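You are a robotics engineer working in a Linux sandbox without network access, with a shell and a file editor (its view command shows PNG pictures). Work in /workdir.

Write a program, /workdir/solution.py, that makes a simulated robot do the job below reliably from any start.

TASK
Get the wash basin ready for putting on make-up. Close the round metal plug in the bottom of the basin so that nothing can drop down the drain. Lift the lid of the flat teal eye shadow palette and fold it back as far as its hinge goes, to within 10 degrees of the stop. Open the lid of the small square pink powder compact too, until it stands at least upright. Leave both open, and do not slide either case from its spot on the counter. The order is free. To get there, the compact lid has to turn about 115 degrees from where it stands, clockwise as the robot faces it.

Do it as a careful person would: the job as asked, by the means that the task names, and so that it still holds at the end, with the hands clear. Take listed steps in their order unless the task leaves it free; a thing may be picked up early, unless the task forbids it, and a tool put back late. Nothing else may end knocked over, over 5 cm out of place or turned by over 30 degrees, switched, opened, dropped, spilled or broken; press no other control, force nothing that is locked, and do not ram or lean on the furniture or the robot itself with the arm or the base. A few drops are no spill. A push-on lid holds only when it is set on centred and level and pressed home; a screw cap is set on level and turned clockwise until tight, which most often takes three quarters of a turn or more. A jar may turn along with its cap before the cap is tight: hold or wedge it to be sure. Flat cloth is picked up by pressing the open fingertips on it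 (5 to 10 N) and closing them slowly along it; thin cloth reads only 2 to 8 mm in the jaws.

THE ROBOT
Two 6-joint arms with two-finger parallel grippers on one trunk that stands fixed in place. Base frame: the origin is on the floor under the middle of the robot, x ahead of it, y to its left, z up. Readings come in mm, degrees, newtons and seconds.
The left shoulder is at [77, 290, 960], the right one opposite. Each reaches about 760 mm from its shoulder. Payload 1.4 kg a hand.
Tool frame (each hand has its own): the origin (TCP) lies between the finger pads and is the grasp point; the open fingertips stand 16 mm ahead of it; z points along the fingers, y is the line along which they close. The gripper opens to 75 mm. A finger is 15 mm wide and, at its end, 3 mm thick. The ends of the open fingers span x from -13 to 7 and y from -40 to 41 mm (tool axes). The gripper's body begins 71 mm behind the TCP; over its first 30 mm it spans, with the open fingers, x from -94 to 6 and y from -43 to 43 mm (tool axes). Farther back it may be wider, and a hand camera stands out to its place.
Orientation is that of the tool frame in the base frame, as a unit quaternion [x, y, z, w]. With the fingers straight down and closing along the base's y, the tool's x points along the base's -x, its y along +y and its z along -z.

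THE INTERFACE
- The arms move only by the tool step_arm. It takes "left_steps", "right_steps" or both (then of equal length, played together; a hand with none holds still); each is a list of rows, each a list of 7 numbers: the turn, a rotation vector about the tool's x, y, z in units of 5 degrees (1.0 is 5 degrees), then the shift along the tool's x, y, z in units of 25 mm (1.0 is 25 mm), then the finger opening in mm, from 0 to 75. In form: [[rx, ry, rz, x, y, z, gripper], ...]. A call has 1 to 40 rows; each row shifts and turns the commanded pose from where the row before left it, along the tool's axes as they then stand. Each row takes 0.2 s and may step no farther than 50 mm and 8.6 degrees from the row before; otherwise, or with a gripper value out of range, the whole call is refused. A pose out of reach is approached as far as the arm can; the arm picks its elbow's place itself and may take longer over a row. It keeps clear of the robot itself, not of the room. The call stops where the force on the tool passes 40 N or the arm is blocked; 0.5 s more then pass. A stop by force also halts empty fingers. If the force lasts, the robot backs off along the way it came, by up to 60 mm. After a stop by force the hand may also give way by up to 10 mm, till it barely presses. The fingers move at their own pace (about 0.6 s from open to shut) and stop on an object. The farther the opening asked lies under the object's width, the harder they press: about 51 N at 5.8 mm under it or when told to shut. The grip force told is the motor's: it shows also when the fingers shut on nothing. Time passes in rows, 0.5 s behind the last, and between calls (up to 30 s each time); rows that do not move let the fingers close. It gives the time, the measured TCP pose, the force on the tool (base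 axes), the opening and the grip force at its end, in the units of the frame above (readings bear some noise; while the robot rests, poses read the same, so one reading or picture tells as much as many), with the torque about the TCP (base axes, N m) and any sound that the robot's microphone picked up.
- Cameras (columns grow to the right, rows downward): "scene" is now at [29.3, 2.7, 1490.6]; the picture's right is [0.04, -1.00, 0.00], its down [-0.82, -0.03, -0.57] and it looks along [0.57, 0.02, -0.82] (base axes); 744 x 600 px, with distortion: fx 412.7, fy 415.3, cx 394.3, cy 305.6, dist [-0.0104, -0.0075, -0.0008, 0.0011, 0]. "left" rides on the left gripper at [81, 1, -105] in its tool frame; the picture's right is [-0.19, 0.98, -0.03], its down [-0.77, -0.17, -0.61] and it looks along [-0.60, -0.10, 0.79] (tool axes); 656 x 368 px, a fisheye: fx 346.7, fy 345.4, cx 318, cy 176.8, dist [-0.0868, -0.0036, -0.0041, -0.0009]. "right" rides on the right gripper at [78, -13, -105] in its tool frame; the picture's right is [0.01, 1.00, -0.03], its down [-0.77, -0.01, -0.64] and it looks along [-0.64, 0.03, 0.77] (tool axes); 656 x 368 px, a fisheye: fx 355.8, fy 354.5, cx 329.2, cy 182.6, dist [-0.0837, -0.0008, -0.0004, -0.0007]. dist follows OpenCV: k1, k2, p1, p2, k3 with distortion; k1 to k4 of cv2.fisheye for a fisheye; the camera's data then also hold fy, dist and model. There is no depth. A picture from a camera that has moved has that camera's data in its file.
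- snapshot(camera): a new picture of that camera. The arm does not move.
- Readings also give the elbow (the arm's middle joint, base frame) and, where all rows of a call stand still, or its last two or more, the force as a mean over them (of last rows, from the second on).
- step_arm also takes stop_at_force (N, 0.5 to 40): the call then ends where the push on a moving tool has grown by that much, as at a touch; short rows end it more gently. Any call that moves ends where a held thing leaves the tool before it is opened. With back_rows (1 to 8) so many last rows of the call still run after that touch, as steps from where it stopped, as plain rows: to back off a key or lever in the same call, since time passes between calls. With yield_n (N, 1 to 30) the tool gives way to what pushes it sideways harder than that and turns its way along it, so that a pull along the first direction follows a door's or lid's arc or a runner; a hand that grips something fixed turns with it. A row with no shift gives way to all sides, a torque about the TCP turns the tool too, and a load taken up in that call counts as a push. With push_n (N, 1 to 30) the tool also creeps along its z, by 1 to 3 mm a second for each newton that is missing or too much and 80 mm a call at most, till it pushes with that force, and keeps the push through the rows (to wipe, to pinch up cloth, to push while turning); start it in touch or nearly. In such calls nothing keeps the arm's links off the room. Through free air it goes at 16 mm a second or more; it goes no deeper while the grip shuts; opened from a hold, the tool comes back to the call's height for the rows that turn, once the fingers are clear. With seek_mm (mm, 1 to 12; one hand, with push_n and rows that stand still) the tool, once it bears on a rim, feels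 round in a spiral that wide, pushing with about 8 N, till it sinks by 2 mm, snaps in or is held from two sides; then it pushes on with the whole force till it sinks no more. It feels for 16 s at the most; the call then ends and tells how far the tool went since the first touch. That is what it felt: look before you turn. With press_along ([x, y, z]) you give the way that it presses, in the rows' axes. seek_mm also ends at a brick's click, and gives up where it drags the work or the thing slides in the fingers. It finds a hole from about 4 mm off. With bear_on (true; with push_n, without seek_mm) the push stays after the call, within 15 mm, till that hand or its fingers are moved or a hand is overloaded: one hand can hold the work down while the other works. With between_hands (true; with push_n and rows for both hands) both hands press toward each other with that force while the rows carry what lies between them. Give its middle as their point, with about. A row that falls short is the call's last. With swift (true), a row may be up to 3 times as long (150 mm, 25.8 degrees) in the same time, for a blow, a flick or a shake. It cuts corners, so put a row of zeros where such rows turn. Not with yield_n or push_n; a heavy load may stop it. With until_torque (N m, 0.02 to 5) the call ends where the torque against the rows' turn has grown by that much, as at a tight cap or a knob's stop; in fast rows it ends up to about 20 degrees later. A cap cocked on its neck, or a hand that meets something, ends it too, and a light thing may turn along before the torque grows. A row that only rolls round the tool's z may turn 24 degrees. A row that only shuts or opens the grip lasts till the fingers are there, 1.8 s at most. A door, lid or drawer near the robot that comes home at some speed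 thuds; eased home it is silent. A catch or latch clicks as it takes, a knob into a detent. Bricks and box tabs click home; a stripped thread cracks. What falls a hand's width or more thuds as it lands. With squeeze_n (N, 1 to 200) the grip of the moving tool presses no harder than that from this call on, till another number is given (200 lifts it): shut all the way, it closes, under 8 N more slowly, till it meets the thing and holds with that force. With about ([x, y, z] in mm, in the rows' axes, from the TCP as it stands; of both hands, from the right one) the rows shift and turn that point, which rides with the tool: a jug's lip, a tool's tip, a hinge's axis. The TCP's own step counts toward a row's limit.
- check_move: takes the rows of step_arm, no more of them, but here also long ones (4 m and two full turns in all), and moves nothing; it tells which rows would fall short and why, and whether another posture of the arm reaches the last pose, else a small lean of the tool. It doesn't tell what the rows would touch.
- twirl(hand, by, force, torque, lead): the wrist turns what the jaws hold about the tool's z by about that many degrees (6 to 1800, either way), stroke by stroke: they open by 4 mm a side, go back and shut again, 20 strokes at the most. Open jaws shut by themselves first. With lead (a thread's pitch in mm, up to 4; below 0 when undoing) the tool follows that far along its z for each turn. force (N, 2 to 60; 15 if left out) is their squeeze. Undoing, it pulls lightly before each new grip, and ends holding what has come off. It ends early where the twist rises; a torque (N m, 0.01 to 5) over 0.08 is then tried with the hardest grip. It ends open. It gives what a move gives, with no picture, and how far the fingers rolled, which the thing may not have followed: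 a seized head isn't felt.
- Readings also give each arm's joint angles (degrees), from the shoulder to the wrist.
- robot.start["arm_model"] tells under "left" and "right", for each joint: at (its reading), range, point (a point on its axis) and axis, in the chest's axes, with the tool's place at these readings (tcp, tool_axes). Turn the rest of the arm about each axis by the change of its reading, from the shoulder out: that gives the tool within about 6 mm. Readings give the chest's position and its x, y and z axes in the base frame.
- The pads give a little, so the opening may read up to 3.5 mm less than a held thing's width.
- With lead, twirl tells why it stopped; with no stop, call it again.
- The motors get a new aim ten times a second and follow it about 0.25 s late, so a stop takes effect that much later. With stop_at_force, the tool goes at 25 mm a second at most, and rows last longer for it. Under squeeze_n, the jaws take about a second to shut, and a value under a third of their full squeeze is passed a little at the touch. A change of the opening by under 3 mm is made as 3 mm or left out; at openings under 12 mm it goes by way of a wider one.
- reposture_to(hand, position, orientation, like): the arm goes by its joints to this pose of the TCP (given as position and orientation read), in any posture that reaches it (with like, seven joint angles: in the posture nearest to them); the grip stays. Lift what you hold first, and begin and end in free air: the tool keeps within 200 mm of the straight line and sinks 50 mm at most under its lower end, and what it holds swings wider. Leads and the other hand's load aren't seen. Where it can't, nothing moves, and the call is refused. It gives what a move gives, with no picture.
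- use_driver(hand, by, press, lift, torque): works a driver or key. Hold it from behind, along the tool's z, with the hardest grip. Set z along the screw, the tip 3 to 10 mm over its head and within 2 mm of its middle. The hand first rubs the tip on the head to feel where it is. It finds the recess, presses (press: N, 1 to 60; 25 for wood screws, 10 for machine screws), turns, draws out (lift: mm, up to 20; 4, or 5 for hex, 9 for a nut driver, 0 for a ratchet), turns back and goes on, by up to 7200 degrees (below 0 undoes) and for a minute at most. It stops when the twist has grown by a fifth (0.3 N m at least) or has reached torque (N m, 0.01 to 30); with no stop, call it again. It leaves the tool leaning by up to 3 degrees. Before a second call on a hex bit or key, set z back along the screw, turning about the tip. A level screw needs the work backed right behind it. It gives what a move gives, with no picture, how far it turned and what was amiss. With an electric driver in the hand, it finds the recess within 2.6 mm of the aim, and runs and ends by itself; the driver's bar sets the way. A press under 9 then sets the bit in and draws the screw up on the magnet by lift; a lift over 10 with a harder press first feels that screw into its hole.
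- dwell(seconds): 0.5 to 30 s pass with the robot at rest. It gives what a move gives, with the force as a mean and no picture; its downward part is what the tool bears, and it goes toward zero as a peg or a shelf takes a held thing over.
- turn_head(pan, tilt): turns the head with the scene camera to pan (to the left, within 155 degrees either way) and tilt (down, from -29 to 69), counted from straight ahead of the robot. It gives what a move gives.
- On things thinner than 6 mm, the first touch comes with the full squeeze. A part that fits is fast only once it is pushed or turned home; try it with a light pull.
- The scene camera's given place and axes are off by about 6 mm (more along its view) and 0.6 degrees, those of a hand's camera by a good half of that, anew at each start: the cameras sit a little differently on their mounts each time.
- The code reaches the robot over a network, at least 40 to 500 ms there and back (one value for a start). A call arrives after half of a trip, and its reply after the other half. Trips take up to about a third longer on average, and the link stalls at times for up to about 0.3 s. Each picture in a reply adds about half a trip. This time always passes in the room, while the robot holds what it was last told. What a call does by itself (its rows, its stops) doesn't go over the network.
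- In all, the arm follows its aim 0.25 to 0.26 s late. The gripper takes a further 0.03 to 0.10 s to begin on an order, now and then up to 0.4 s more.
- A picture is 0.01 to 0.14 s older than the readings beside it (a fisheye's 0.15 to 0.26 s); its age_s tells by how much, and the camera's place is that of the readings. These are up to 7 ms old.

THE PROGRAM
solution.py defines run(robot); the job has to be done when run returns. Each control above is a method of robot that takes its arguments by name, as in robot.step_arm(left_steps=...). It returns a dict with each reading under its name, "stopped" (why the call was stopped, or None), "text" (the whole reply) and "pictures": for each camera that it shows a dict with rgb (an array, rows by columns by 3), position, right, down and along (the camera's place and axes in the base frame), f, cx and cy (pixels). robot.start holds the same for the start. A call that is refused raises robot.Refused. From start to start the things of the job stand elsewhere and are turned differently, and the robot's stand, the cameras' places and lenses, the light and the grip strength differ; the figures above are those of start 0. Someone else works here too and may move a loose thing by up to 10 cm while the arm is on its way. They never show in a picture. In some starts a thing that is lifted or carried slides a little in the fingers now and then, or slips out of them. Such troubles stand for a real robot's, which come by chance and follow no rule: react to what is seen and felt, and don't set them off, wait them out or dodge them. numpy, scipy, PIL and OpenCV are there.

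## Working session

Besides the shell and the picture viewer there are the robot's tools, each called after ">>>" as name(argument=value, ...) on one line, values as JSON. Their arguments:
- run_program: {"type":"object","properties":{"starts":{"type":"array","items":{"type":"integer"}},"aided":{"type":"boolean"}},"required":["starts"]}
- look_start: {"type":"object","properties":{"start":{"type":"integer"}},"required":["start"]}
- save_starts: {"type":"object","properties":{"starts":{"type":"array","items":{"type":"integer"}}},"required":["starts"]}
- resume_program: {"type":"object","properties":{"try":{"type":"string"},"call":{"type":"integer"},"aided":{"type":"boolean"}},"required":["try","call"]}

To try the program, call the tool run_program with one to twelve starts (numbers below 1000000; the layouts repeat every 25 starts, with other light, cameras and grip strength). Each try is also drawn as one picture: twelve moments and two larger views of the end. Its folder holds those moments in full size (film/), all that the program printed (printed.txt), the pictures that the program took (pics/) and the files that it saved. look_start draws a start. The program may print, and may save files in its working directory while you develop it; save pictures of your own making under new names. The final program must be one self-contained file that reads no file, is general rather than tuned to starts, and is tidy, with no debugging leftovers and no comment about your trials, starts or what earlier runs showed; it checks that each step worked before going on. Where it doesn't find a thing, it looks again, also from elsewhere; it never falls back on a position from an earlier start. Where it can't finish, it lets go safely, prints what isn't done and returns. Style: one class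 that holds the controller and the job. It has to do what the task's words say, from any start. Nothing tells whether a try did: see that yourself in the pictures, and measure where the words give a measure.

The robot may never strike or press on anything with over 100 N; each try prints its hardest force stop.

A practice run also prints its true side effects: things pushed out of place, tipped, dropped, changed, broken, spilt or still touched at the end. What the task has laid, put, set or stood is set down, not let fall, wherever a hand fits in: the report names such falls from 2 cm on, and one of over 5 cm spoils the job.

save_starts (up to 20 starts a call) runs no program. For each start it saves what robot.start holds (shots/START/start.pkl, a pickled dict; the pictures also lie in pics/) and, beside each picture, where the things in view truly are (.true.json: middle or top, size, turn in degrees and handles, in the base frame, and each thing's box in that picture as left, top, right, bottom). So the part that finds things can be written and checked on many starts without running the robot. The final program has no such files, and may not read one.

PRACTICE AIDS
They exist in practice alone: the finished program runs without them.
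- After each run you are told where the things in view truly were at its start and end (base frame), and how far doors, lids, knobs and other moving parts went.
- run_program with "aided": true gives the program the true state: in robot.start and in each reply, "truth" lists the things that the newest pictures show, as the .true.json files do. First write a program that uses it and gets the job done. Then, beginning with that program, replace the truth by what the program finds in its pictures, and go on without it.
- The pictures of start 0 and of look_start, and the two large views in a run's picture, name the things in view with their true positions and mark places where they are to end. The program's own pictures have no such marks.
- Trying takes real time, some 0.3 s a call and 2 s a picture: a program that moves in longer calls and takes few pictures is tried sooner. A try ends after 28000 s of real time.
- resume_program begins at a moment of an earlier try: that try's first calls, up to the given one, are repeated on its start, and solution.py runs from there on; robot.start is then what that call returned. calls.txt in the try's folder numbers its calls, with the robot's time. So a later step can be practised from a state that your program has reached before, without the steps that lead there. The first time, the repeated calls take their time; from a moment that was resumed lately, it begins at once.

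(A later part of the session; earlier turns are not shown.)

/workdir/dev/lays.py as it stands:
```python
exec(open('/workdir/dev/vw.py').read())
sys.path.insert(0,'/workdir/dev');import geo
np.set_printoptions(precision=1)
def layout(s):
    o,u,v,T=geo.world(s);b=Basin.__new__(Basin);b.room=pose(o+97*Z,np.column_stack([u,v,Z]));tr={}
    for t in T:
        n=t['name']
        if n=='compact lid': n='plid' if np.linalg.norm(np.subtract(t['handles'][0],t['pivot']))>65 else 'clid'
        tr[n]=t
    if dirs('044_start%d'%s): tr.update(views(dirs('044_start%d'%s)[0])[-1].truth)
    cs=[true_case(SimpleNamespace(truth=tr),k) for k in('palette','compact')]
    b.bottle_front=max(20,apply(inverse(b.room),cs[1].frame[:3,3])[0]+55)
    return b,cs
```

```bash
cd /workdir && cat src/f_plug.py src/g_run.py; cat src/dbg.py; cat src/mk; cat dev/j6.py; cat dev/tr
```

```text
    # ---- the plug

    def pointing(self, point):
        """The hand and the turn of its tool that suit pressing down on a point best."""
        best = (-np.inf, None, None)
        for lean, hand, azimuth, roll in product(range(15, 61, 5), HANDS, range(-90, 91, 15), range(-180, 180, 10)):
            rotation = spin(2, np.radians(azimuth)) @ spin(1, np.radians(180 - lean)) @ spin(2, np.radians(roll))
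            sight = rotation @ unit(TIP - EYE)
            score = -0.4 * lean - 0.6 * abs(np.degrees(np.arccos(-sight[2])) - 32)
            if score + 95 > best[0]:
                shifts = (ORIGIN, 25 * Z - 45 * sight, 35 * Z - 80 * sight)
                postures = [joints_for(hand, pose(point - rotation @ TIP + shift, rotation)) for shift in shifts]
                slack = min(self.slack(q) for q in postures)
                if slack > 3:
                    fingers = [self.tip_spheres(hand, q) for q in postures]
                    gap = min([self.clearance(hand, q) for q in postures] + [(self.room_gap(c) - r).min() for c, r in fingers])
                    score += 1.5 * min(slack, 35) + min(gap, 40) + 2 * min(0, gap - 25)
                    best = max(best, (score, hand, rotation), key=lambda item: item[0])
        if best[1] is None:
            raise RuntimeError("the plug is out of reach")
        return best[1:]

    def close_plug(self):
        """Presses the plug down with shut fingertips until the hand's camera sees it level with its flange."""
        centre = self.room[:3, 3] - PLUG_DEPTH * Z
        hand, rotation = self.pointing(centre)

        def over(height, back=0):
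            return pose(centre + height * Z, rotation) @ pose(back * unit(EYE - TIP) - TIP)

        self.travel(hand, self.posture(hand, pose(-30 * self.room[:3, 0]) @ over(80, 70)))
        self.exits[hand] = rotation[2]
        centre = spot_plug(self.look(hand), centre, 70)[0]
        self.settle(hand, over(45, 70), tries=2, mm=15)
        centre = spot_plug(self.look(hand), centre, 40)[0]
        for presses in range(4):
            self.settle(hand, over(25, 45), tries=2, mm=15)
            self.grip(hand, 75)
            plug = fit_plug(self.look(hand), centre, 30)
            if plug.clearness < 0.7:
                raise RuntimeError(f"the {hand} camera doesn't make out the plug")
            centre = plug.centre
            if presses and plug.height < 5:
                return
            self.grip(hand, 0)
            self.settle(hand, over(32), tries=3)
            for height in range(20, -21 - 8 * presses, -8):
                self.settle(hand, over(height), tries=1, mm=4)
                if height < 0 and apply(self.tool(hand), TIP)[2] > centre[2] + height + 11 + 8 * presses:
                    break
            self.move(hand, pose(35 * Z) @ self.tool(hand), mm=12)
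        raise RuntimeError("the plug doesn't stay down")

    # ---- the job

    def pick_up(self, kind):
        """Lifts a shut case. Returns the grip for setting it down again and its spot as that arm reads it."""
        case = self.inspect(kind)
        lifting = self.best_grip(case.frame, self.lifting_grips(case))
        setting = self.best_grip(case.frame, self.setting_grips(case), [lifting.hand])
        try:
            spot = self.take(case, lifting)
        finally:
            if lifting.hand in self.exits:
                self.homes.setdefault(kind, case)
        self.lift(lifting.hand)
        return setting, spot @ inverse(case.frame) @ self.homes[kind].frame

    def straighten(self, case):
        """Lifts the open case by its lid and sets it on its spot anew."""
        error = inverse(case.frame) @ self.homes[case.kind].frame
        grip = self.best_grip(case.frame, [face_grip(case, *place, case.lid) for place in self.lid_places(case)])
        self.take(case, grip)
        spot = self.carried(grip.hand).frame @ error
        self.lift(grip.hand, 20 + STOP - case.lid)
        self.set_down(grip.hand, spot, case.lid + TIPPED / 2)

    def push_lid(self, case):
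        push = self.best_grip(case.frame, self.pushing_ways(case))
        pushed = changed(self.approach(case, push), lid=min(STOP, OPEN_ENOUGH[case.kind] + 7))
        self.withdraw(push.hand)
        self.lids[case.kind] = self.track(push.hand, pushed, 2 * NEAR, least=0).lid

    def open_case(self, kind):
        if self.lids.get(kind, 0) < 35:
            setting, spot = self.pick_up(kind)
            self.open_in_hands(setting)
            self.set_down(setting.hand, spot, setting.lid)
        for attempt in range(6):
            home, lid = self.homes[kind], self.lids[kind]
            case = changed(self.from_above(changed(home, lid=lid)), lid=lid)
            error = inverse(case.frame) @ home.frame
            if max(np.linalg.norm(error[:2, 3]), abs(twist(error)[2])) > 11 + attempt:
                self.straighten(case)
            elif lid < OPEN_ENOUGH[kind]:
                self.push_lid(case)
            else:
                return
        raise RuntimeError("it doesn't stay wide open on its spot")

    def lay_down(self, hand):
        """Lays a case that can't be opened on its spot, else in the bowl, in whatever way the hand can."""
        held = self.held[hand]
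        home = self.homes[held.kind].frame
        places = (home, pose(self.room[:3, 3] - (PLUG_DEPTH - 15) * Z, home[:3, :3]))
        for place, tilt, yaw in product(places, (0, 180, 60, -60, 120, -120), sorted(range(-180, 180, 15), key=abs)):
            frame = place @ turn(Z, yaw) @ turn(X, tilt)
            frame[2, 3] += place[2, 3] + 10 - case_spheres(changed(held, frame=frame))[:, 2].min()
            postures = [joints_for(hand, pose(height * Z) @ frame @ inverse(held.frame)) for height in (0, 50)]
            if all(self.slack(q) > 6 and self.clearance(hand, q) > 15 for q in postures):
                return self.set_down(hand, frame, held.lid)
        raise RuntimeError(f"there is no place to lay the {held.kind} down")

    def clear_hands(self):
        for hand in sorted(HANDS, key=lambda side: (side in self.held, side in self.held and self.held[side].grip.part != "base")):
            if list(self.held) == [hand]:
                self.lay_down(hand)
            self.release(hand)
            self.travel(hand, PARKED)

    def attempt(self, name, step, *arguments):
        """Tries a step up to three times and leaves the hands clear. Tells whether it is done."""
        for tries_left in (2, 1, 0):
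            try:
                try:
                    step(*arguments)
                finally:
                    self.clear_hands()
                return True
            except (RuntimeError, self.robot.Refused) as trouble:
                print(f"{'Trying again' if tries_left else 'Not done'}: {name}, as {trouble}.")
        return False

    def work(self):
        if self.attempt("finding the plug and the cases, and so the whole job", self.survey):
            self.attempt("closing the plug", self.close_plug)
            for kind in ("compact", "palette"):
                self.attempt(f"opening the {kind}", self.open_case, kind)


def run(robot):
    Basin(robot).work()

import pickle,time,traceback
np.set_printoptions(precision=1,suppress=True,linewidth=200)
_print=print
def print(*a,file=None):
    _print(*a,file=Dev.F) if not Dev.F.closed else _print(*a)
class Spy:
    def __init__(s,r): s.r=r;s.start=r.start;s.Refused=r.Refused;s.n=0;s.truth={};s.first={};s.note(r.start)
    def note(s,res):
        for t in res.get('truth',[]) or []:
            n=t['name']
            if n=='compact lid': n='plid' if np.linalg.norm(np.subtract(t['handles'][0],t['pivot']))>65 else 'clid'
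            s.truth[n]=dict(t,n=s.n);s.first.setdefault(n,t)
    def __getattr__(s,k):
        def f(**a):
            res=getattr(s.r,k)(**a);s.n+=1;s.note(res)
            for l in res['text'].split('\n'):
                if k!='snapshot' and l.strip() and not l.startswith(('left_','right_','time_s','chest','head','stops so')) and 'allow a turn' not in l: print(s.n,'TEXT',l[:150])
            return res
        return f
class Dev(Basin):
    F=open('track.txt','w');LOG=[];VIEWS=[];MARKS={}
    def follow(s,paths,**k):
        r=Basin.follow(s,paths,**k)
        for h in paths: s.LOG.append(dict(n=s.robot.n,t=s.state['time_s'],h=h,aim=s.aim[h],tool=s.tool(h),q=s.joints(h),lag=s.lag(h),g=s.width(h),stop=r))
        return r
    def look(s,name):
        v=Basin.look(s,name)
        s.VIEWS.append(dict(v.__dict__,name=name,rgb=v.rgb.astype(np.uint8),n=s.robot.n,truth=dict(s.robot.truth),tools={h:s.tool(h) for h in HANDS},widths={h:s.width(h) for h in HANDS}))
        return v
    def track(s,h,case,*a,**k):
        try: f=Basin.track(s,h,case,*a,**k)
        finally: s.VIEWS[-1]['guess']=vars(case)
        s.VIEWS[-1]['fit']=vars(f);T=inverse(f.frame)@(s.tool(h) if h in HANDS else case.frame@pose(-TIP));y=T[:3,1]*np.sign(T[np.argmax(np.abs(T[:3,1])),1]);t=s.robot.truth.get(f.kind[0]+'lid',{})
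        print(s.robot.n,h[0],f'sup {f.support:.2f} k{f.scale:.3f} L{f.lid:.0f}',apply(T,TIP),'y',np.degrees(y).round().astype(int),h in HANDS and s.width(h),t.get('now'),file=s.F)
        return f
    def take(s,case,grip,*a,**k):
        T=grip.frame;print('TAKE',case.kind,grip.hand,apply(T,TIP),T[:3,2]*100,'score',round(getattr(grip,'score',0)))
        return Basin.take(s,case,grip,*a,**k)
    def set_down(s,h,home,stance):
        s.mark('down%d'%s.robot.n,args=(h,home,stance));k=s.held[h].kind
        r=Basin.set_down(s,h,home,stance);t=s.robot.truth[k[0]+'lid'];t0=s.robot.first[k[0]+'lid']
        e=np.subtract(t['pivot'],t0['pivot'])
        print('DOWN',k,stance,'lid %.0f true'%s.lids[k],t['now'],'off',e,'yaw %.1f'%np.degrees(np.cross(t0['axis'],t['axis'])[2]));return r
    def open_in_hands(s,setting):
        s.mark('up%d'%s.robot.n,args=(setting,));print('SETTING',setting.place,setting.lid,round(setting.score));return Basin.open_in_hands(s,setting)
    def survey(s):
        Basin.survey(s)
        if 'tip-out tray' in s.robot.truth: e=inverse(s.true_room())@s.room;print('ROOM',e[:3,3],twist(e)[2].round(1))
        s.mark('plug')
    def open_case(s,kind):
        s.mark(kind);return Basin.open_case(s,kind)
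    def mark(s,tag,**extra):
        print('MARK',tag,s.robot.n,s.state['time_s'])
        s.MARKS[tag]=(s.state['time_s'],pickle.dumps(dict({k:v for k,v in s.__dict__.items() if k not in('robot','state','seen')},**extra)))
    def true_room(s):
        T=s.robot.truth;o=np.array(T['basin stopper']['centre'],float);v=np.array(T['tip-out tray']['axis'],float);v=unit(v*np.sign(v[1]))
        return pose(o+97*Z,np.column_stack([np.cross(v,Z),v,Z]))
    def tell(s,*names):
        print('     true',*[' '.join(f'{k} {t[k]}' for k in('centre','now','yaw','tilt') if k in t)+' |' for t in(s.robot.truth.get(n,{}) for n in names)])
def run(robot):
    b=Dev(Spy(robot))
    if 'RESUME' in globals(): b.__dict__.update(pickle.loads(RESUME))
    try: job(b)
    except Exception: print(''.join(l for l in traceback.format_exc().splitlines(True)[-9:] if '^^' not in l))
    pickle.dump(dict(log=b.LOG,marks=b.MARKS),open('log.pkl','wb'));pickle.dump(b.VIEWS,open('views.pkl','wb'));b.F.close();print(' '*3000)
#!/bin/sh
# mk job [run mark]
cd /workdir; cat src/[a-z]_*.py src/dbg.py dev/$1.py > solution.py
[ -n "$2" ] && python - $2 $3 <<'P'
import sys,glob,pickle
d=glob.glob('/workdir/runs/%s*'%sys.argv[1])[0]
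t,s=pickle.load(open(d+'/log.pkl','rb'))['marks'][sys.argv[2]]
open('/workdir/solution.py','a').write('\nRESUME=%r\nFROM=%r\n'%(s,sys.argv[2]))
print(d,'call',[l.split()[0] for l in open(d+'/calls.txt') if l.split()[0].isdigit() and abs(float(l.split()[1])-t)<.06])
P
exit 0
def job(b):
    b.work()
#!/bin/sh
# tr RUN [all]: the dev log of each start of a run
cd /workdir; for D in $(ls -d runs/$1*); do echo "== $D $(tail -1 $D/calls.txt)"; if [ -n "$2" ]; then cat $D/track.txt; else grep -v ' sup \|^MARK\|^TAKE' $D/track.txt; fi | cut -c1-200; done
```

```bash
cd /workdir && cat src/b_view.py
```

```text
def project(view, points):
    """Pixels of points that are given in the camera's frame."""
    x, y, z = np.moveaxis(np.asarray(points, float), -1, 0)
    d = view.dist
    if view.fisheye:
        radius = np.hypot(x, y) + 1e-9
        angle = np.arctan2(radius, z)
        gain = angle * np.polyval([*d[::-1], 1], np.minimum(angle, 1.3) ** 2) / radius
        u, v = x * gain, y * gain
    else:
        a, b = x / z, y / z
        r2 = a * a + b * b
        gain = 1 + r2 * (d[0] + r2 * (d[1] + r2 * d[4]))
        u = a * gain + 2 * d[2] * a * b + d[3] * (r2 + 2 * a * a)
        v = b * gain + 2 * d[3] * a * b + d[2] * (r2 + 2 * b * b)
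    return np.stack([u, v], -1) * view.matrix[[0, 1], [0, 1]] + view.matrix[:2, 2]


def rays(view, pixels):
    """Directions of pixels in the camera's frame."""
    undistort = cv2.fisheye.undistortPoints if view.fisheye else cv2.undistortPoints
    flat = undistort(np.asarray(pixels, float).reshape(-1, 1, 2), view.matrix, view.dist)[:, 0]
    return unit(np.c_[flat, np.ones(len(flat))])


def on_level(view, pixels, height, frame=np.eye(4)):
    """Where the rays of pixels meet the plane z = height of a frame, in that frame."""
    camera = inverse(frame) @ view.camera
    directions = rays(view, pixels) @ camera[:3, :3].T
    return camera[:3, 3] + directions * ((height - camera[2, 3]) / directions[:, 2:])


def sample(image, pixels):
    pixels = np.asarray(pixels, np.float32)
    return cv2.remap(image, pixels[..., 0], pixels[..., 1], cv2.INTER_LINEAR, borderMode=cv2.BORDER_REPLICATE)


CASE_SIZE = {"palette": (130, 70), "compact": (60, 55)}
SHADED_RIM = {"palette": 1.033, "compact": 1.0}  # from afar, the dark sides hardly count to the size
STOP = 115
BASE_TOP, HINGE_HEIGHT, LID_TOP, TAB_LENGTH = 11, 11.7, 19, 4
USUAL_COUNTER_HEIGHT, PLUG_DEPTH, FLANGE_RADIUS, CAP_RADIUS = 800, 113, 28, 17.7

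# How far a case's place, turn and lid may be from where they are expected.
FAR, NEAR, ON_COUNTER = map(np.diag, ([15, 15, 15, 4, 4, 4, 5], [4, 4, 4, 1.5, 1.5, 1.5, 1.5], [12, 12, 0, 0, 0, 6, 5]))


def tint(view, kind):
    """How teal or how pink each pixel is, whatever its brightness."""
    r, g, b = np.moveaxis(np.log(cv2.GaussianBlur(view.rgb, (0, 0), 0.7) + 12), -1, 0)
    return 1.5 * r + 0.7 * b - 2.2 * g if kind == "compact" else 0.85 * g + 0.15 * b - r


def rounded_box(width, depth, bottom, top, radius=2.5):
    angles = np.radians([0, 30, 60, 90])
    ball = np.array([[np.cos(e) * np.cos(a), np.cos(e) * np.sin(a), np.sin(e)] for e in angles[:3] for a in angles] + [Z])
    corner = np.array([width, depth, top - bottom]) / 2 + radius * (ball - 1)
    return np.vstack([corner * signs for signs in product((-1, 1), repeat=3)]) + Z * (top + bottom) / 2


def hinge(case):
    return np.array([0, -CASE_SIZE[case.kind][1] / 2, HINGE_HEIGHT]) * case.scale


def lid_swing(case, angle):
    """The lid's motion from shut, in the case's frame."""
    return turn(X, angle, hinge(case))


def case_pixels(view, case, points):
    """Pixels of points of the unscaled, shut case; those above the base ride on the lid."""
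    scaled = points * case.scale
    placed = np.where(points[..., 2:] > BASE_TOP + 0.1, apply(lid_swing(case, case.lid), scaled), scaled)
    return project(view, apply(inverse(view.camera) @ case.frame, placed))


def outline(view, case, count=120):
    """Points of the case on its outline in a view, with their pixels and outward normals."""
    spans = [(0, BASE_TOP), (HINGE_HEIGHT, LID_TOP)] if case.lid else [(0, LID_TOP)]
    parts = []
    for span in spans:
        box = rounded_box(*CASE_SIZE[case.kind], *span)
        placed = apply(lid_swing(case, case.lid * (span[0] > 0)), box * case.scale)
        seen = apply(inverse(view.camera) @ case.frame, placed)
        seen = seen @ axes(seen.mean(0), X)
        flat = (1000 * seen[:, :2] / seen[:, 2:]).astype(np.float32)
        ring = cv2.convexHull(flat, returnPoints=False)[:, 0]
        ring = np.r_[ring, ring[0]]
        length = np.r_[0, np.cumsum(np.linalg.norm(np.diff(flat[ring], axis=0), axis=1))]
        stations = np.linspace(0, length[-1], count, endpoint=False)
        k = np.searchsorted(length, stations, "right") - 1
        edge = box[ring[k + 1]] - box[ring[k]]
        points = box[ring[k]] + edge * ((stations - length[k]) / np.diff(length)[k])[:, None]
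        pixels = case_pixels(view, case, points)
        normals = unit(case_pixels(view, case, points + 1e-3 * edge) - pixels) @ [[0, -1], [1, 0]]
        parts.append((points, pixels, normals * np.sign(((pixels - pixels.mean(0)) * normals).sum())))
    if len(parts) == 2:
        shapes = [part[1].astype(np.float32) for part in parts[::-1]]
        free = [np.array([cv2.pointPolygonTest(shape, tuple(p), True) < -2 for p in part[1].tolist()])
                for part, shape in zip(parts, shapes)]
        parts = [[item[keep] for item in part] for part, keep in zip(parts, free)]
    return [np.vstack(items) for items in zip(*parts)]


def varied(case, change):
    """The case shifted and turned along its own axes by change[:6], its lid by change[6]."""
    return changed(case, frame=case.frame @ nudge(change, Z * BASE_TOP), lid=np.clip(case.lid + change[6], 0, STOP + 2))


def match_case(view, case, spread, any_lid=False):
    """The case shifted, turned and opened until it covers as much of its own colour and as little else as can be."""
    def slab(outer, inner):
        ring, half = np.array([[-1, -1], [1, -1], [1, 1], [-1, 1]]), np.array(CASE_SIZE[case.kind]) / 2
        return case.scale * np.vstack([np.c_[ring * (half - rim), [z] * 4] for rim, z in ((0, outer), (0, inner), (3, inner))])

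    sight, size = apply(inverse(view.camera) @ case.frame, Z * BASE_TOP), 200
    gaze = axes(sight, X)
    focal = size / 2 * np.linalg.norm(sight) / (CASE_SIZE[case.kind][0] / 2 + 75)
    pixels = project(view, np.dstack([*(np.mgrid[:size, :size][::-1] - size / 2), np.full((size, size), focal)]) @ gaze.T)
    shade = tint(view, case.kind)
    shade -= np.median(shade)
    lit = np.clip((cv2.blur(view.rgb.max(-1), (3, 3)) - 35) / 30 + 3 * np.maximum(0, shade - 0.4), 0.05, 1)
    votes = sample(np.clip((shade - 0.22) / 0.12, -1, 1) * lit, pixels) * (np.abs(pixels / shade.shape[::-1] - 0.5) < 0.5).all(-1)
    worth = np.stack([0 * votes, votes, np.clip(votes, -0.03, 0.9)]).reshape(3, -1)  # ground, paint, mirror or powder
    slabs, to_gaze = (slab(0, BASE_TOP), slab(LID_TOP, HINGE_HEIGHT)), inverse(view.camera @ pose(ORIGIN, gaze))

    def score(trial):
        canvas = np.zeros((size, size), np.uint8)
        frames = to_gaze @ trial.frame, to_gaze @ trial.frame @ lid_swing(trial, trial.lid)
        base_first = sum(frame[:3, 2] @ apply(frames[0], hinge(case)) for frame in frames) < 0
        for index in (0, 1) if base_first else (1, 0):
            points = apply(frames[index], slabs[index])
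            flat = np.int32(16 * (focal * points[:, :2] / np.maximum(points[:, 2:], 20) + size / 2))
            cv2.fillConvexPoly(canvas, cv2.convexHull(flat[:8]), 1, shift=4)
            if (points[4] - points[0]) @ points[4] < 0:
                cv2.fillConvexPoly(canvas, flat[8:], 2, shift=4)
        covered = np.flatnonzero(canvas)
        return worth[canvas.ravel()[covered], covered].sum() / 20

    def search(start, spread):
        mean, scatter = np.zeros(7), np.eye(7)
        for _ in range(20):
            best = np.array(sorted(chance.multivariate_normal(mean, scatter, 50),
                                   key=lambda x: x @ x / 2 - score(varied(start, spread @ x)))[:10])
            mean, scatter = best.mean(0), 0.6 * scatter + 0.04 * (best - mean).T @ (best - mean)
        return varied(start, spread @ mean)

    chance = np.random.default_rng(0)
    found = search(case, spread)
    if any_lid:
        starts = [found] + [search(changed(case, lid=lid), spread) for lid in (0, 50, 100)]
        starts = [max((changed(start, lid=lid) for lid in range(0, STOP + 1, 2)), key=score) for start in starts]
        other = max((search(start, np.diag([3, 3, 3, 2, 2, 2, 3])) for start in starts), key=score)
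        found = other if score(other) > 1.12 * score(found) else found
    return changed(found, lid=found.lid * (found.lid > 6))


def case_mask(view, kind, centre, radius):
    """The case-coloured patch near a pixel, and the tint that parts it from its ground."""
    shade = tint(view, kind)
    smooth = cv2.GaussianBlur(shade, (0, 0), 2.5 if view.fisheye else 1.2)
    rows, columns = np.indices(shade.shape)
    near = np.hypot(columns - centre[0], rows - centre[1]) < radius
    if near.sum() < 500:
        return None, 0
    ground, peak = np.percentile(smooth, 50), smooth[near].max()
    if peak - ground < 0.2:
        return None, 0
    _, labels = cv2.connectedComponents((smooth > ground + min(0.55 * (peak - ground), 0.4)).astype(np.uint8))
    mask = labels == 1 + np.argmax(np.bincount(labels[near])[1:])
    return mask, ground + min(0.6 * (np.median(shade[mask]) - ground), 0.36)


def find_edges(view, shade, level, pixels, normals, reach):
    """How far along each normal the case's colour ends, and which of these edges can be trusted."""
    steps = np.arange(-reach - 4, reach + 4.1, 0.5)
    probes = pixels[:, None] + normals[:, None] * steps[:, None]
    profile = sample(shade, probes)
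    gathered = np.cumsum(np.clip((profile - level) / 0.1, -0.5, 1), 1)
    best = np.argmax(gathered - np.minimum.accumulate(gathered, 1), 1)
    valid = (best >= 8) & (best < len(steps) - 9)
    window = np.clip(best, 8, len(steps) - 10)[:, None] + np.arange(-6, 10)
    tints = np.take_along_axis(profile, window, 1)
    colours = np.take_along_axis(sample(view.rgb, probes), window[..., None], 1)
    inner, outer = tints[:, :3].mean(1), tints[:, -3:].mean(1)
    paint, ground = colours[:, 1:5].mean(1), unit(colours[:, -3:].mean(1) + 0.1)
    own = paint - ground * (paint * ground).sum(1)[:, None]
    share = np.clip((colours[:, 3:-3] * own[:, None]).sum(-1) / ((own ** 2).sum(1)[:, None] + 0.1), 0, 1)
    offsets = steps[window[:, 3]] + 0.5 * share.sum(1)
    found = pixels + normals * offsets[:, None]
    valid &= (inner - outer > 0.15) & (found > 4).all(1) & (found < np.array(shade.shape[::-1]) - 5).all(1)
    dark = colours[:, -3:].max((1, 2)) < 0.55 * colours[:, :3].max((1, 2))
    return offsets, valid & ~(dark & (reach > 5))


def fit_case(view, case, spread, reaches):
    """The case moved until its outline matches the view; support is the share that then does."""
    pixels = outline(view, case)[1]
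    mask, level = case_mask(view, case.kind, pixels.mean(0), np.ptp(pixels, axis=0).max() / 2 + 12)
    shade = tint(view, case.kind)
    level = min(level, np.median(shade) + 0.24) if case.lid else level

    def moved(x):
        return varied(case, spread @ x)

    x, misses = np.zeros(7), np.array([np.inf])
    for reach in reaches if mask is not None else ():
        points, pixels, normals = outline(view, moved(x))
        offsets, valid = find_edges(view, shade, level, pixels, normals, reach)
        points, normals, found = points[valid], normals[valid], (pixels + normals * offsets[:, None])[valid]

        def gaps(x):
            return ((case_pixels(view, moved(x), points) - found) * normals).sum(1)

        def cost(x):
            scaled = gaps(x) / max(0.7, reach / 8)
            return np.r_[np.sign(scaled) * np.sqrt(np.log1p(scaled ** 2)), x]

        x = least_squares(cost, x, max_nfev=25, xtol=1e-4, ftol=1e-4).x
        shown = ((pixels > 4) & (pixels < np.array(shade.shape[::-1]) - 5)).all(1).sum()
        misses = np.r_[np.abs(gaps(x)), np.full(max(0, max(shown, len(pixels) // 2) - len(points)), np.inf)]
    return changed(moved(x), support=np.mean(misses < 1.5), miss=np.minimum(misses, 2).mean())


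def changed(thing, **news):
    return SimpleNamespace(**{**vars(thing), **news})


def pixels_of(view, points):
    return project(view, apply(inverse(view.camera), points))


def plan_view(view, image, centre, half, step):
    """An image redrawn as seen from above on the level of a point, and the place of each pixel."""
    span = np.arange(-half, half + step / 2, step)
    places = np.stack(np.meshgrid(span, span, [0.0]), -1)[:, :, 0] + centre
    return sample(image, pixels_of(view, places)), places


def spot_case(view, kind, level):
    """Finds a shut case in the head's view on a counter of about this height, or None."""
    width, depth = CASE_SIZE[kind]
    shade, places = plan_view(view, tint(view, kind), [560, 200, level + BASE_TOP], 630, 3)
    pixels = pixels_of(view, places)
    shown = (pixels > 0).all(-1) & (pixels < view.rgb.shape[1::-1]).all(-1) & (np.abs(places[..., 0] - 560) < 320)
    core = cv2.erode(cv2.GaussianBlur(shade, (0, 0), 2.5), np.ones((7, 7)))
    around = cv2.resize(cv2.medianBlur(cv2.resize(shade, None, fx=0.1, fy=0.1, interpolation=cv2.INTER_AREA), 5), shade.shape[::-1])
    lift = np.where(shown, core - around, 0)
    if lift.max() < 0.2:
        return None
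    near = np.linalg.norm(places - places.reshape(-1, 3)[lift.argmax()], axis=-1) < width
    centre = places[near & (lift > lift.max() / 2)].mean(0) - BASE_TOP * Z
    fits = [fit_case(view, SimpleNamespace(kind=kind, scale=1.0, lid=0, frame=pose(centre, spin(2, yaw))),
                     np.diag([40, 40, 40, 0, 0, 25, 0]), (12, 5, 3, 2)) for yaw in np.radians(range(0, 180, 30))]
    best = max(fits, key=lambda fit: fit.support - 0.2 * fit.miss)
    if best.support < 0.8:
        return None
    scale = (view.camera[2, 3] - level) / (view.camera[2, 3] - best.frame[2, 3])
    return changed(rescaled(view, best, scale), scale=min(scale * SHADED_RIM[kind], 1.08))


def rescaled(view, case, scale):
    """The case of another size that looks the same in this view."""
    eye = view.camera[:3, 3]
    return changed(case, scale=scale, frame=pose(eye + (case.frame[:3, 3] - eye) * scale / case.scale, case.frame[:3, :3]))


def tab_evidence(view, case):
    """How much the middle of the front, left, back and right edge stands out as gold."""
    r, g, b = np.moveaxis(np.log(cv2.GaussianBlur(view.rgb, (0, 0), 0.6) + 12), -1, 0)
    gold, scores = (r + g) / 2 - b, []
    for quarter in range(4):
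        edge = CASE_SIZE[case.kind][1 - quarter % 2] / 2
        grid = np.stack(np.meshgrid(np.arange(-20, 20.1), edge + np.arange(-1, 7.1, 0.5), [16.0]), -1)[:, :, 0]
        patch = cv2.blur(sample(gold, case_pixels(view, case, grid @ spin(2, quarter * np.pi / 2).T)), (1, 3))
        middle = np.minimum(patch[:, 14:20].mean(1), patch[:, 21:27].mean(1))
        scores.append(max(0, (middle - np.maximum(patch[:, 2:10].mean(1), patch[:, 31:39].mean(1))).max()))
    return np.array(scores) * ([1, 1, 1, 1] if case.kind == "compact" else [1, 0, 1, 0])


def spot_plug(view, guess, reach):
    """The middle of the grey disc in the bowl near a guessed place, and how clearly it shows."""
    logs, places = plan_view(view, np.log(view.rgb + 12), guess, reach + 44, 1.5)
    r, g, b = np.moveaxis(logs - np.median(logs, (0, 1)), -1, 0)
    grey = np.clip(b - (r + g) / 2 - 2 * np.maximum(0, np.abs(r - g) - 0.15), -0.05, 0.3)
    radius = 1.5 * np.hypot(*np.mgrid[-29:30, -29:30])
    sector = np.floor(np.arctan2(*np.mgrid[-29:30, -29:30]) / np.pi * 4) % 8

    def mean(where):
        return cv2.filter2D(grey, -1, np.float32(where / where.sum()))

    steps = np.sort([mean((radius > 10) & (radius < 24) & (sector == k)) - mean((radius > 28) & (radius < 42) & (sector == k))
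                     for k in range(8)], axis=0)
    score = np.where(np.linalg.norm(places - guess, axis=-1) < reach, steps[:5].mean(0), 0)
    return places.reshape(-1, 3)[score.argmax()], score.max()


def fit_plug(view, guess, reach):
    """The middle of the drain's flange, the height of the plug's cap over it, and how clearly both rims show."""
    light, places = plan_view(view, np.log(view.rgb[..., 2] + 12), guess, reach + 40, 0.5)
    light = cv2.GaussianBlur(light, (0, 0), 1)
    slope = cv2.Scharr(light, -1, 1, 0) + 1j * cv2.Scharr(light, -1, 0, 1)
    grain = slope ** 2 / (np.abs(slope) ** 2 + 0.2)
    offsets = np.tensordot([0.5j, 0.5], np.mgrid[-70:71, -70:71], 1)

    def rim(radius):
        ring = np.maximum(0, 1 - np.abs(np.abs(offsets) - radius) / 0.75)
        kernel = ring / ring.sum() * np.exp(2j * np.angle(offsets))
        return sum(cv2.filter2D(np.float32(part(grain)), -1, np.float32(part(kernel))) for part in (np.real, np.imag))

    eye, best = view.camera[:3, 3], (0, guess, 0)
    for scale, height in product(np.arange(0.88, 1.13, 0.02), (0, 3, 6, 9, 12, 14, 16)):
        if not height:
            flange = np.where(np.linalg.norm(places - guess, axis=-1) < reach, rim(FLANGE_RADIUS * scale), 0)
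            centre = places.reshape(-1, 3)[flange.argmax()]
        gain = 1 / (1 - scale * height / (eye[2] - guess[2]))
        near = np.linalg.norm((places - eye - gain * (centre - eye))[..., :2], axis=-1) < 1
        score = flange.max() + rim(CAP_RADIUS * scale * gain)[near].max(initial=0)
        best = max(best, (score, eye + (centre - eye) / scale, height), key=lambda item: item[0])
    return SimpleNamespace(clearness=best[0], centre=best[1], height=best[2])


def edge_heading(view, centre):
    """The direction, up to quarter turns, of the level edges round a point, in radians."""
    light, places = plan_view(view, np.log(view.rgb.mean(-1) + 12), centre, 380, 2.5)
    light = cv2.GaussianBlur(light, (0, 0), 1.2)
    slope = cv2.Scharr(light, -1, 1, 0) + 1j * cv2.Scharr(light, -1, 0, 1)
    keep = (places[..., 0] > 290) & (np.linalg.norm(places - centre, axis=-1) < 380) & (np.abs(slope) > 0.5)
    slope, flat = slope[keep], (places[keep] - centre) @ [1, 1j, 0]
    headings, scores = np.radians(np.arange(0, 180, 0.5)), []
    for heading in headings:
        along = np.abs(np.sin(np.angle(slope) - heading)) < 0.12
        lines = np.bincount(((flat[along] * np.exp(-1j * heading)).real / 5 + 80).astype(int))
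        scores.append((lines ** 2.0).sum())
    return headings[np.argmax(np.sqrt(scores[:180]) + np.sqrt(scores[180:]))]


def fingertip_pixel(light, guess):
    """The topmost point of the dark finger near a pixel."""
    zoom, corner = 4, guess - 22
    grid = np.stack(np.meshgrid(np.arange(44 * zoom), np.arange(56 * zoom)), -1) / zoom + corner
    patch = sample(cv2.GaussianBlur(light, (0, 0), 0.6), grid)
    dark, bright = np.percentile(patch, 4), np.median(patch[:25 * zoom])
    for _ in range(2):
        _, labels, stats, _ = cv2.connectedComponentsWithStats((patch <= (dark + bright) / 2).astype(np.uint8))
        finger = labels == 1 + np.argmax(stats[1:, cv2.CC_STAT_AREA])
        top = np.argmax(finger.sum(1) >= 2 * zoom)
        column = np.average(np.arange(44 * zoom), weights=finger[top:top + 3 * zoom].sum(0) + 1e-9)
        bright = np.median(patch[max(0, top - 5 * zoom):max(1, top - 2 * zoom), max(0, int(column) - 4 * zoom):int(column) + 4 * zoom])
        bright = max(bright, dark + 1)
    return corner + np.array([column, top]) / zoom


def fit_mount(view, light, mount):
    """The camera's pose on the hand, corrected by where the open fingertips show."""
    tips = np.array([[5.5, -39.6, 16], [5.5, 39.6, 16]])
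    seen = np.array([fingertip_pixel(light, guess) for guess in project(view, apply(inverse(mount), tips))])

    def moved(x):
        return nudge(x * np.repeat([2.5, 0.3], 3), mount[:3, 3]) @ mount

    def cost(x):
        return np.r_[(project(view, apply(inverse(moved(x)), tips)) - seen).ravel() / 0.4, x]

    return moved(least_squares(cost, np.zeros(6)).x)


def astride(point, lean, side, up=1, across=Y):
    """Tool pose with the jaws across a level axis and the deepest corner of the fingertips at a point's height."""
    along = np.cross(across, Z)
    rotation = axes(np.sin(np.radians(lean)) * along - up * np.cos(np.radians(lean)) * Z, side * along)
    return pose(point - rotation @ TIP + up * 5.5 * abs(rotation[2, 0]) * Z, rotation)
```

```bash
cd /workdir && ls dev runs | head -150; cat dev/o8.py; cat dev/l2.py; cat dev/ed.py
```

```text
dev:
a1.py
a2.py
a3.py
c.png
c1.py
cal.py
cam.py
crop.py
e1.py
e10.py
e11.py
e12.py
e13.py
e14.py
e15.py
e16.py
e17.py
e18.py
e2.py
e3.py
e4.py
e5.py
e6.py
e7.py
e8.py
e9.py
ed.py
fits.py
geo.py
j1.py
j2.py
j3.py
j4.py
j5.py
j6.py
j7.py
k1.py
kin.py
l2.py
last
lay.png
lay.py
lays.py
lg.py
lg2.py
lib0.py
lib1.py
lib2.py
m0.png
m1.png
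m2.png
m3.png
mk
mont.py
o1.py
o2.py
o3.py
o4.py
o5.py
o6.py
o7.py
o8.py
p1.py
q.py
q2.py
sc.py
sol_067.py
summ.py
t.png
t1.png
t2.png
t_left.png
t_right.png
tile.py
tips.py
tr
vis0.py
vw.py

runs:
002_start1
004_start0
005_start0
006_start0
007_start0
008_start0
009_start20
010_start20
011_start20
012_start20
013_start20
014_start20
015_start20
016_start20
017_start20
018_start20
019_start20
020_start20
021_start20
022_start20
023_start17
024_start3
025_start5
026_start5
027_start23
028_start23
029_start20
030_start23
031_start1
032_start1
033_start1
034_start1
035_start17
036_start17
037_start17
038_start17
039_start20
040_start20
041_start20
042_start8
043_start20
044_start0
044_start1
044_start11
044_start14
044_start18
044_start2
044_start23
044_start24
044_start3
044_start5
044_start6
044_start9
045_start6
046_start6
047_start6
048_start2
048_start6
048_start8
049_start6
050_start6
051_start6
052_start6
053_start6
054_start6
055_start6
056_start8
057_start8
058_start8
exec(open('/workdir/dev/lays.py').read())
def sc(b,f,G):
    try: return b.best_grip(f,G,['left'])
    except RuntimeError: return SimpleNamespace(score=np.nan,cost=0,place=(0,0,0))
for s in map(int,sys.argv[1:]):
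    b,(c,_)=layout(s);b.held={};G=b.lifting_grips(c)
    print(s,'k%.2f'%c.scale,'turn',' '.join('%d:%.0f'%(a,sc(b,c.frame@turn(Z,a),G).score) for a in range(-75,76,15)))
    o=''
    for st in (35,45,55,62,75,88,103,119,130,140):
        g=sc(b,c.frame,[face_grip(c,*p,st) for p in b.lid_places(c)]);o+=' %d:%.0f(%d)'%(st,g.score,g.place[1])
    print('   set',o);print('   push',*['%d:%.0f'%(l,sc(b,c.frame,b.pushing_ways(changed(c,lid=l))).score) for l in (45,55,62,75,88,103)],flush=True)
exec(open('/workdir/dev/lays.py').read())
for s in range(25):
    b,(c,_)=layout(s);p=c.frame[:3,3];r=inverse(b.room)@c.frame;o=''
    for h in HANDS:
        d=p-shoulder(h);o+=' | %s d%4.0f tab%5.0f'%(h[0],np.hypot(*d[:2]),(np.degrees(np.arctan2(c.frame[1,1],c.frame[0,1])-np.arctan2(d[1],d[0]))+180)%360-180)
    print('%2d'%s,p.round(),'room',r[:2,3].round(),'tab%5.0f'%np.degrees(np.arctan2(r[1,1],r[0,1])),'sh',apply(inverse(b.room),shoulder('left'))[:2].round(),o)
def sub(p,*prs):
    p='/workdir/'+p;s=open(p).read()
    for a,b in zip(prs[::2],prs[1::2]):
        assert a in s,(p,a);s=s.replace(a,b)
    open(p,'w').write(s)
def cut(p,a,b,new):
    p='/workdir/'+p;s=open(p).read();i=s.index(a);j=s.index(b,i+1) if b else len(s);open(p,'w').write(s[:i]+new+s[j:])
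```

```bash
cd /workdir && cat dev/lays.py; python dev/l2.py; cat dev/o7.py; nproc; free -g
```

```text
exec(open('/workdir/dev/vw.py').read())
sys.path.insert(0,'/workdir/dev');import geo
np.set_printoptions(precision=1)
def layout(s):
    o,u,v,T=geo.world(s);b=Basin.__new__(Basin);b.room=pose(o+97*Z,np.column_stack([u,v,Z]));tr={}
    for t in T:
        n=t['name']
        if n=='compact lid': n='plid' if np.linalg.norm(np.subtract(t['handles'][0],t['pivot']))>65 else 'clid'
        tr[n]=t
    if dirs('044_start%d'%s): tr.update(views(dirs('044_start%d'%s)[0])[-1].truth)
    cs=[true_case(SimpleNamespace(truth=tr),k) for k in('palette','compact')]
    b.bottle_front=max(20,apply(inverse(b.room),cs[1].frame[:3,3])[0]+55)
    return b,cs
 0 [731. 101. 799.] room [-82. 251.] tab  168 sh [-658. -141.]  | l d 700 tab  134 | r d 782 tab   86
 1 [343. 608. 799.] room [-188.  251.] tab   38 sh [-456.  -71.]  | l d 418 tab  -13 | r d 951 tab  -38
 2 [591. 437. 809.] room [-79. 253.] tab  137 sh [-623.  169.]  | l d 548 tab  129 | r d 908 tab   89
 3 [635. 243. 794.] room [-70. 273.] tab -169 sh [-648.  301.]  | l d 578 tab -166 | r d 791 tab  145
 4 [631. 307. 808.] room [-166.  263.] tab   99 sh [-595. -113.]  | l d 571 tab   58 | r d 833 tab   12
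 5 [751. 192. 800.] room [-58. 265.] tab -145 sh [-636. -126.]  | l d 699 tab -179 | r d 848 tab  136
 6 [513. 607. 802.] room [-32. 264.] tab   86 sh [-470.  -66.]  | l d 547 tab   49 | r d1014 tab   20
 7 [650. 217. 790.] room [-160.  245.] tab  151 sh [-597. -163.]  | l d 596 tab  108 | r d 784 tab   59
 8 [683. 240. 805.] room [-82. 245.] tab  -26 sh [-605. -101.]  | l d 626 tab  -59 | r d 824 tab -105
 9 [729. 208. 799.] room [-167.  273.] tab   -4 sh [-660. -184.]  | l d 675 tab  -47 | r d 840 tab  -92
10 [701. 201. 805.] room [-142.  248.] tab  152 sh [-657. -152.]  | l d 649 tab  114 | r d 814 tab   68
11 [454. 684. 804.] room [-27. 277.] tab   68 sh [-440.  -87.]  | l d 550 tab   27 | r d1060 tab    3
12 [675. 276. 799.] room [-140.  249.] tab  -24 sh [-634. -119.]  | l d 615 tab  -61 | r d 843 tab -106
13 [680. 248. 802.] room [-150.  263.] tab   90 sh [-615. -154.]  | l d 622 tab   49 | r d 827 tab    2
14 [743. 237. 809.] room [-73. 274.] tab  116 sh [-615. -151.]  | l d 686 tab   78 | r d 869 tab   34
15 [730. 193. 799.] room [-160.  272.] tab  104 sh [-689. -152.]  | l d 678 tab   66 | r d 832 tab   20
16 [758. 151. 808.] room [-22. 277.] tab   97 sh [-617. -114.]  | l d 714 tab   64 | r d 831 tab   19
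17 [364. 652. 801.] room [-117.  265.] tab  150 sh [-432.  -78.]  | l d 465 tab  103 | r d 999 tab   80
18 [758. 135. 809.] room [ 25. 258.] tab   45 sh [-570. -140.]  | l d 717 tab   11 | r d 822 tab  -34
19 [673. 304. 794.] room [-186.  269.] tab  100 sh [-612. -176.]  | l d 613 tab   54 | r d 861 tab    9
20 [651. 222. 792.] room [-157.  268.] tab  130 sh [-611. -117.]  | l d 596 tab   90 | r d 789 tab   41
21 [491. 619. 798.] room [-90. 256.] tab   38 sh [-489. -106.]  | l d 536 tab   -5 | r d1015 tab  -33
22 [483. 661. 797.] room [-31. 280.] tab  101 sh [-440.  -98.]  | l d 556 tab   58 | r d1050 tab   32
23 [638. 289. 807.] room [-82. 242.] tab -158 sh [-661.  207.]  | l d 578 tab -161 | r d 825 tab  152
24 [766. 190. 805.] room [-28. 262.] tab   55 sh [-648.  -97.]  | l d 715 tab   25 | r d 859 tab  -19
exec(open('/workdir/dev/lays.py').read())
import time
def ds(g): return '%4.0f(x%3.0f z%4.0f%4.0f)'%(g.score,apply(g.frame,TIP)[0],*g.frame[:2,2]*57)
for s in map(int,sys.argv[1:]):
  b,cs=layout(s);b.chance=np.random.default_rng(0);b.joints=lambda h:PARKED;out='%2d'%s
  for c in cs:
    b.held={}
    try: g=b.best_grip(c.frame,b.lifting_grips(c));h=g.hand;o=OTHER[h];st=b.best_grip(c.frame,b.setting_grips(c),[h])
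    except RuntimeError: out+=' none'+' '*58;continue
    H=changed(c,frame=inverse(g.frame));g2=b.meeting(h,H,b.base_grips(H,st),0)
    H=changed(c,frame=inverse(g2.frame));g3=b.meeting(o,H,b.passing_grips(H,1),60);H.lid=60
    g4=b.meeting(o,H,[face_grip(H,*st.place,60)],55)
    out+=' k%.2f %s%s set%4.0f %3d %4d | meet %3.0f %3.0f %3.0f ||'%(c.scale,h[0],ds(g),st.score,st.lid,st.place[1],*[x.score+x.cost for x in(g2,g3,g4)])
  print(out,flush=True)
2
               total        used        free      shared  buff/cache   available
Mem:               3           0           2           0           0           3
Swap:              0           0           0
```

View /workdir/start0/pics/000_scene.png

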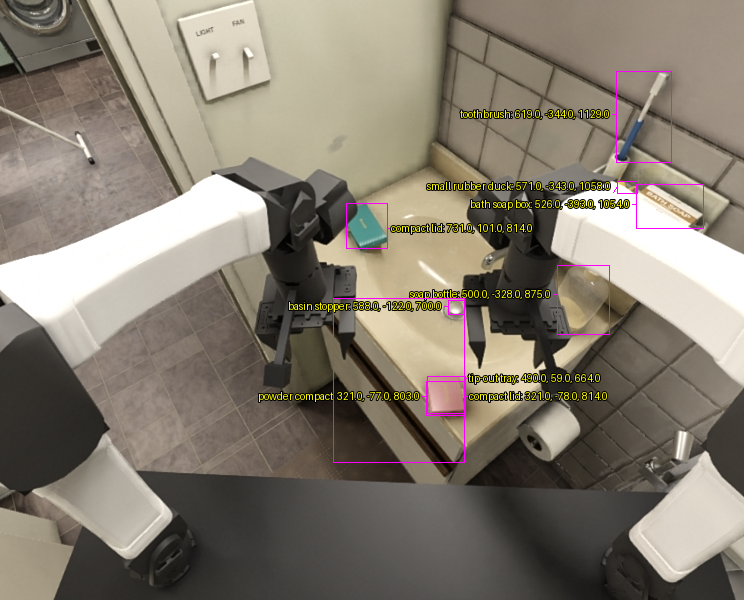

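```bash
cd /workdir && src/mk j6 && python -c "import ast;ast.parse(open('solution.py').read())" && df -h . | tail -1 && du -sh runs
```

```text
/dev/vda        252G  4.8G   77G   6% /
3.3G	runs
```

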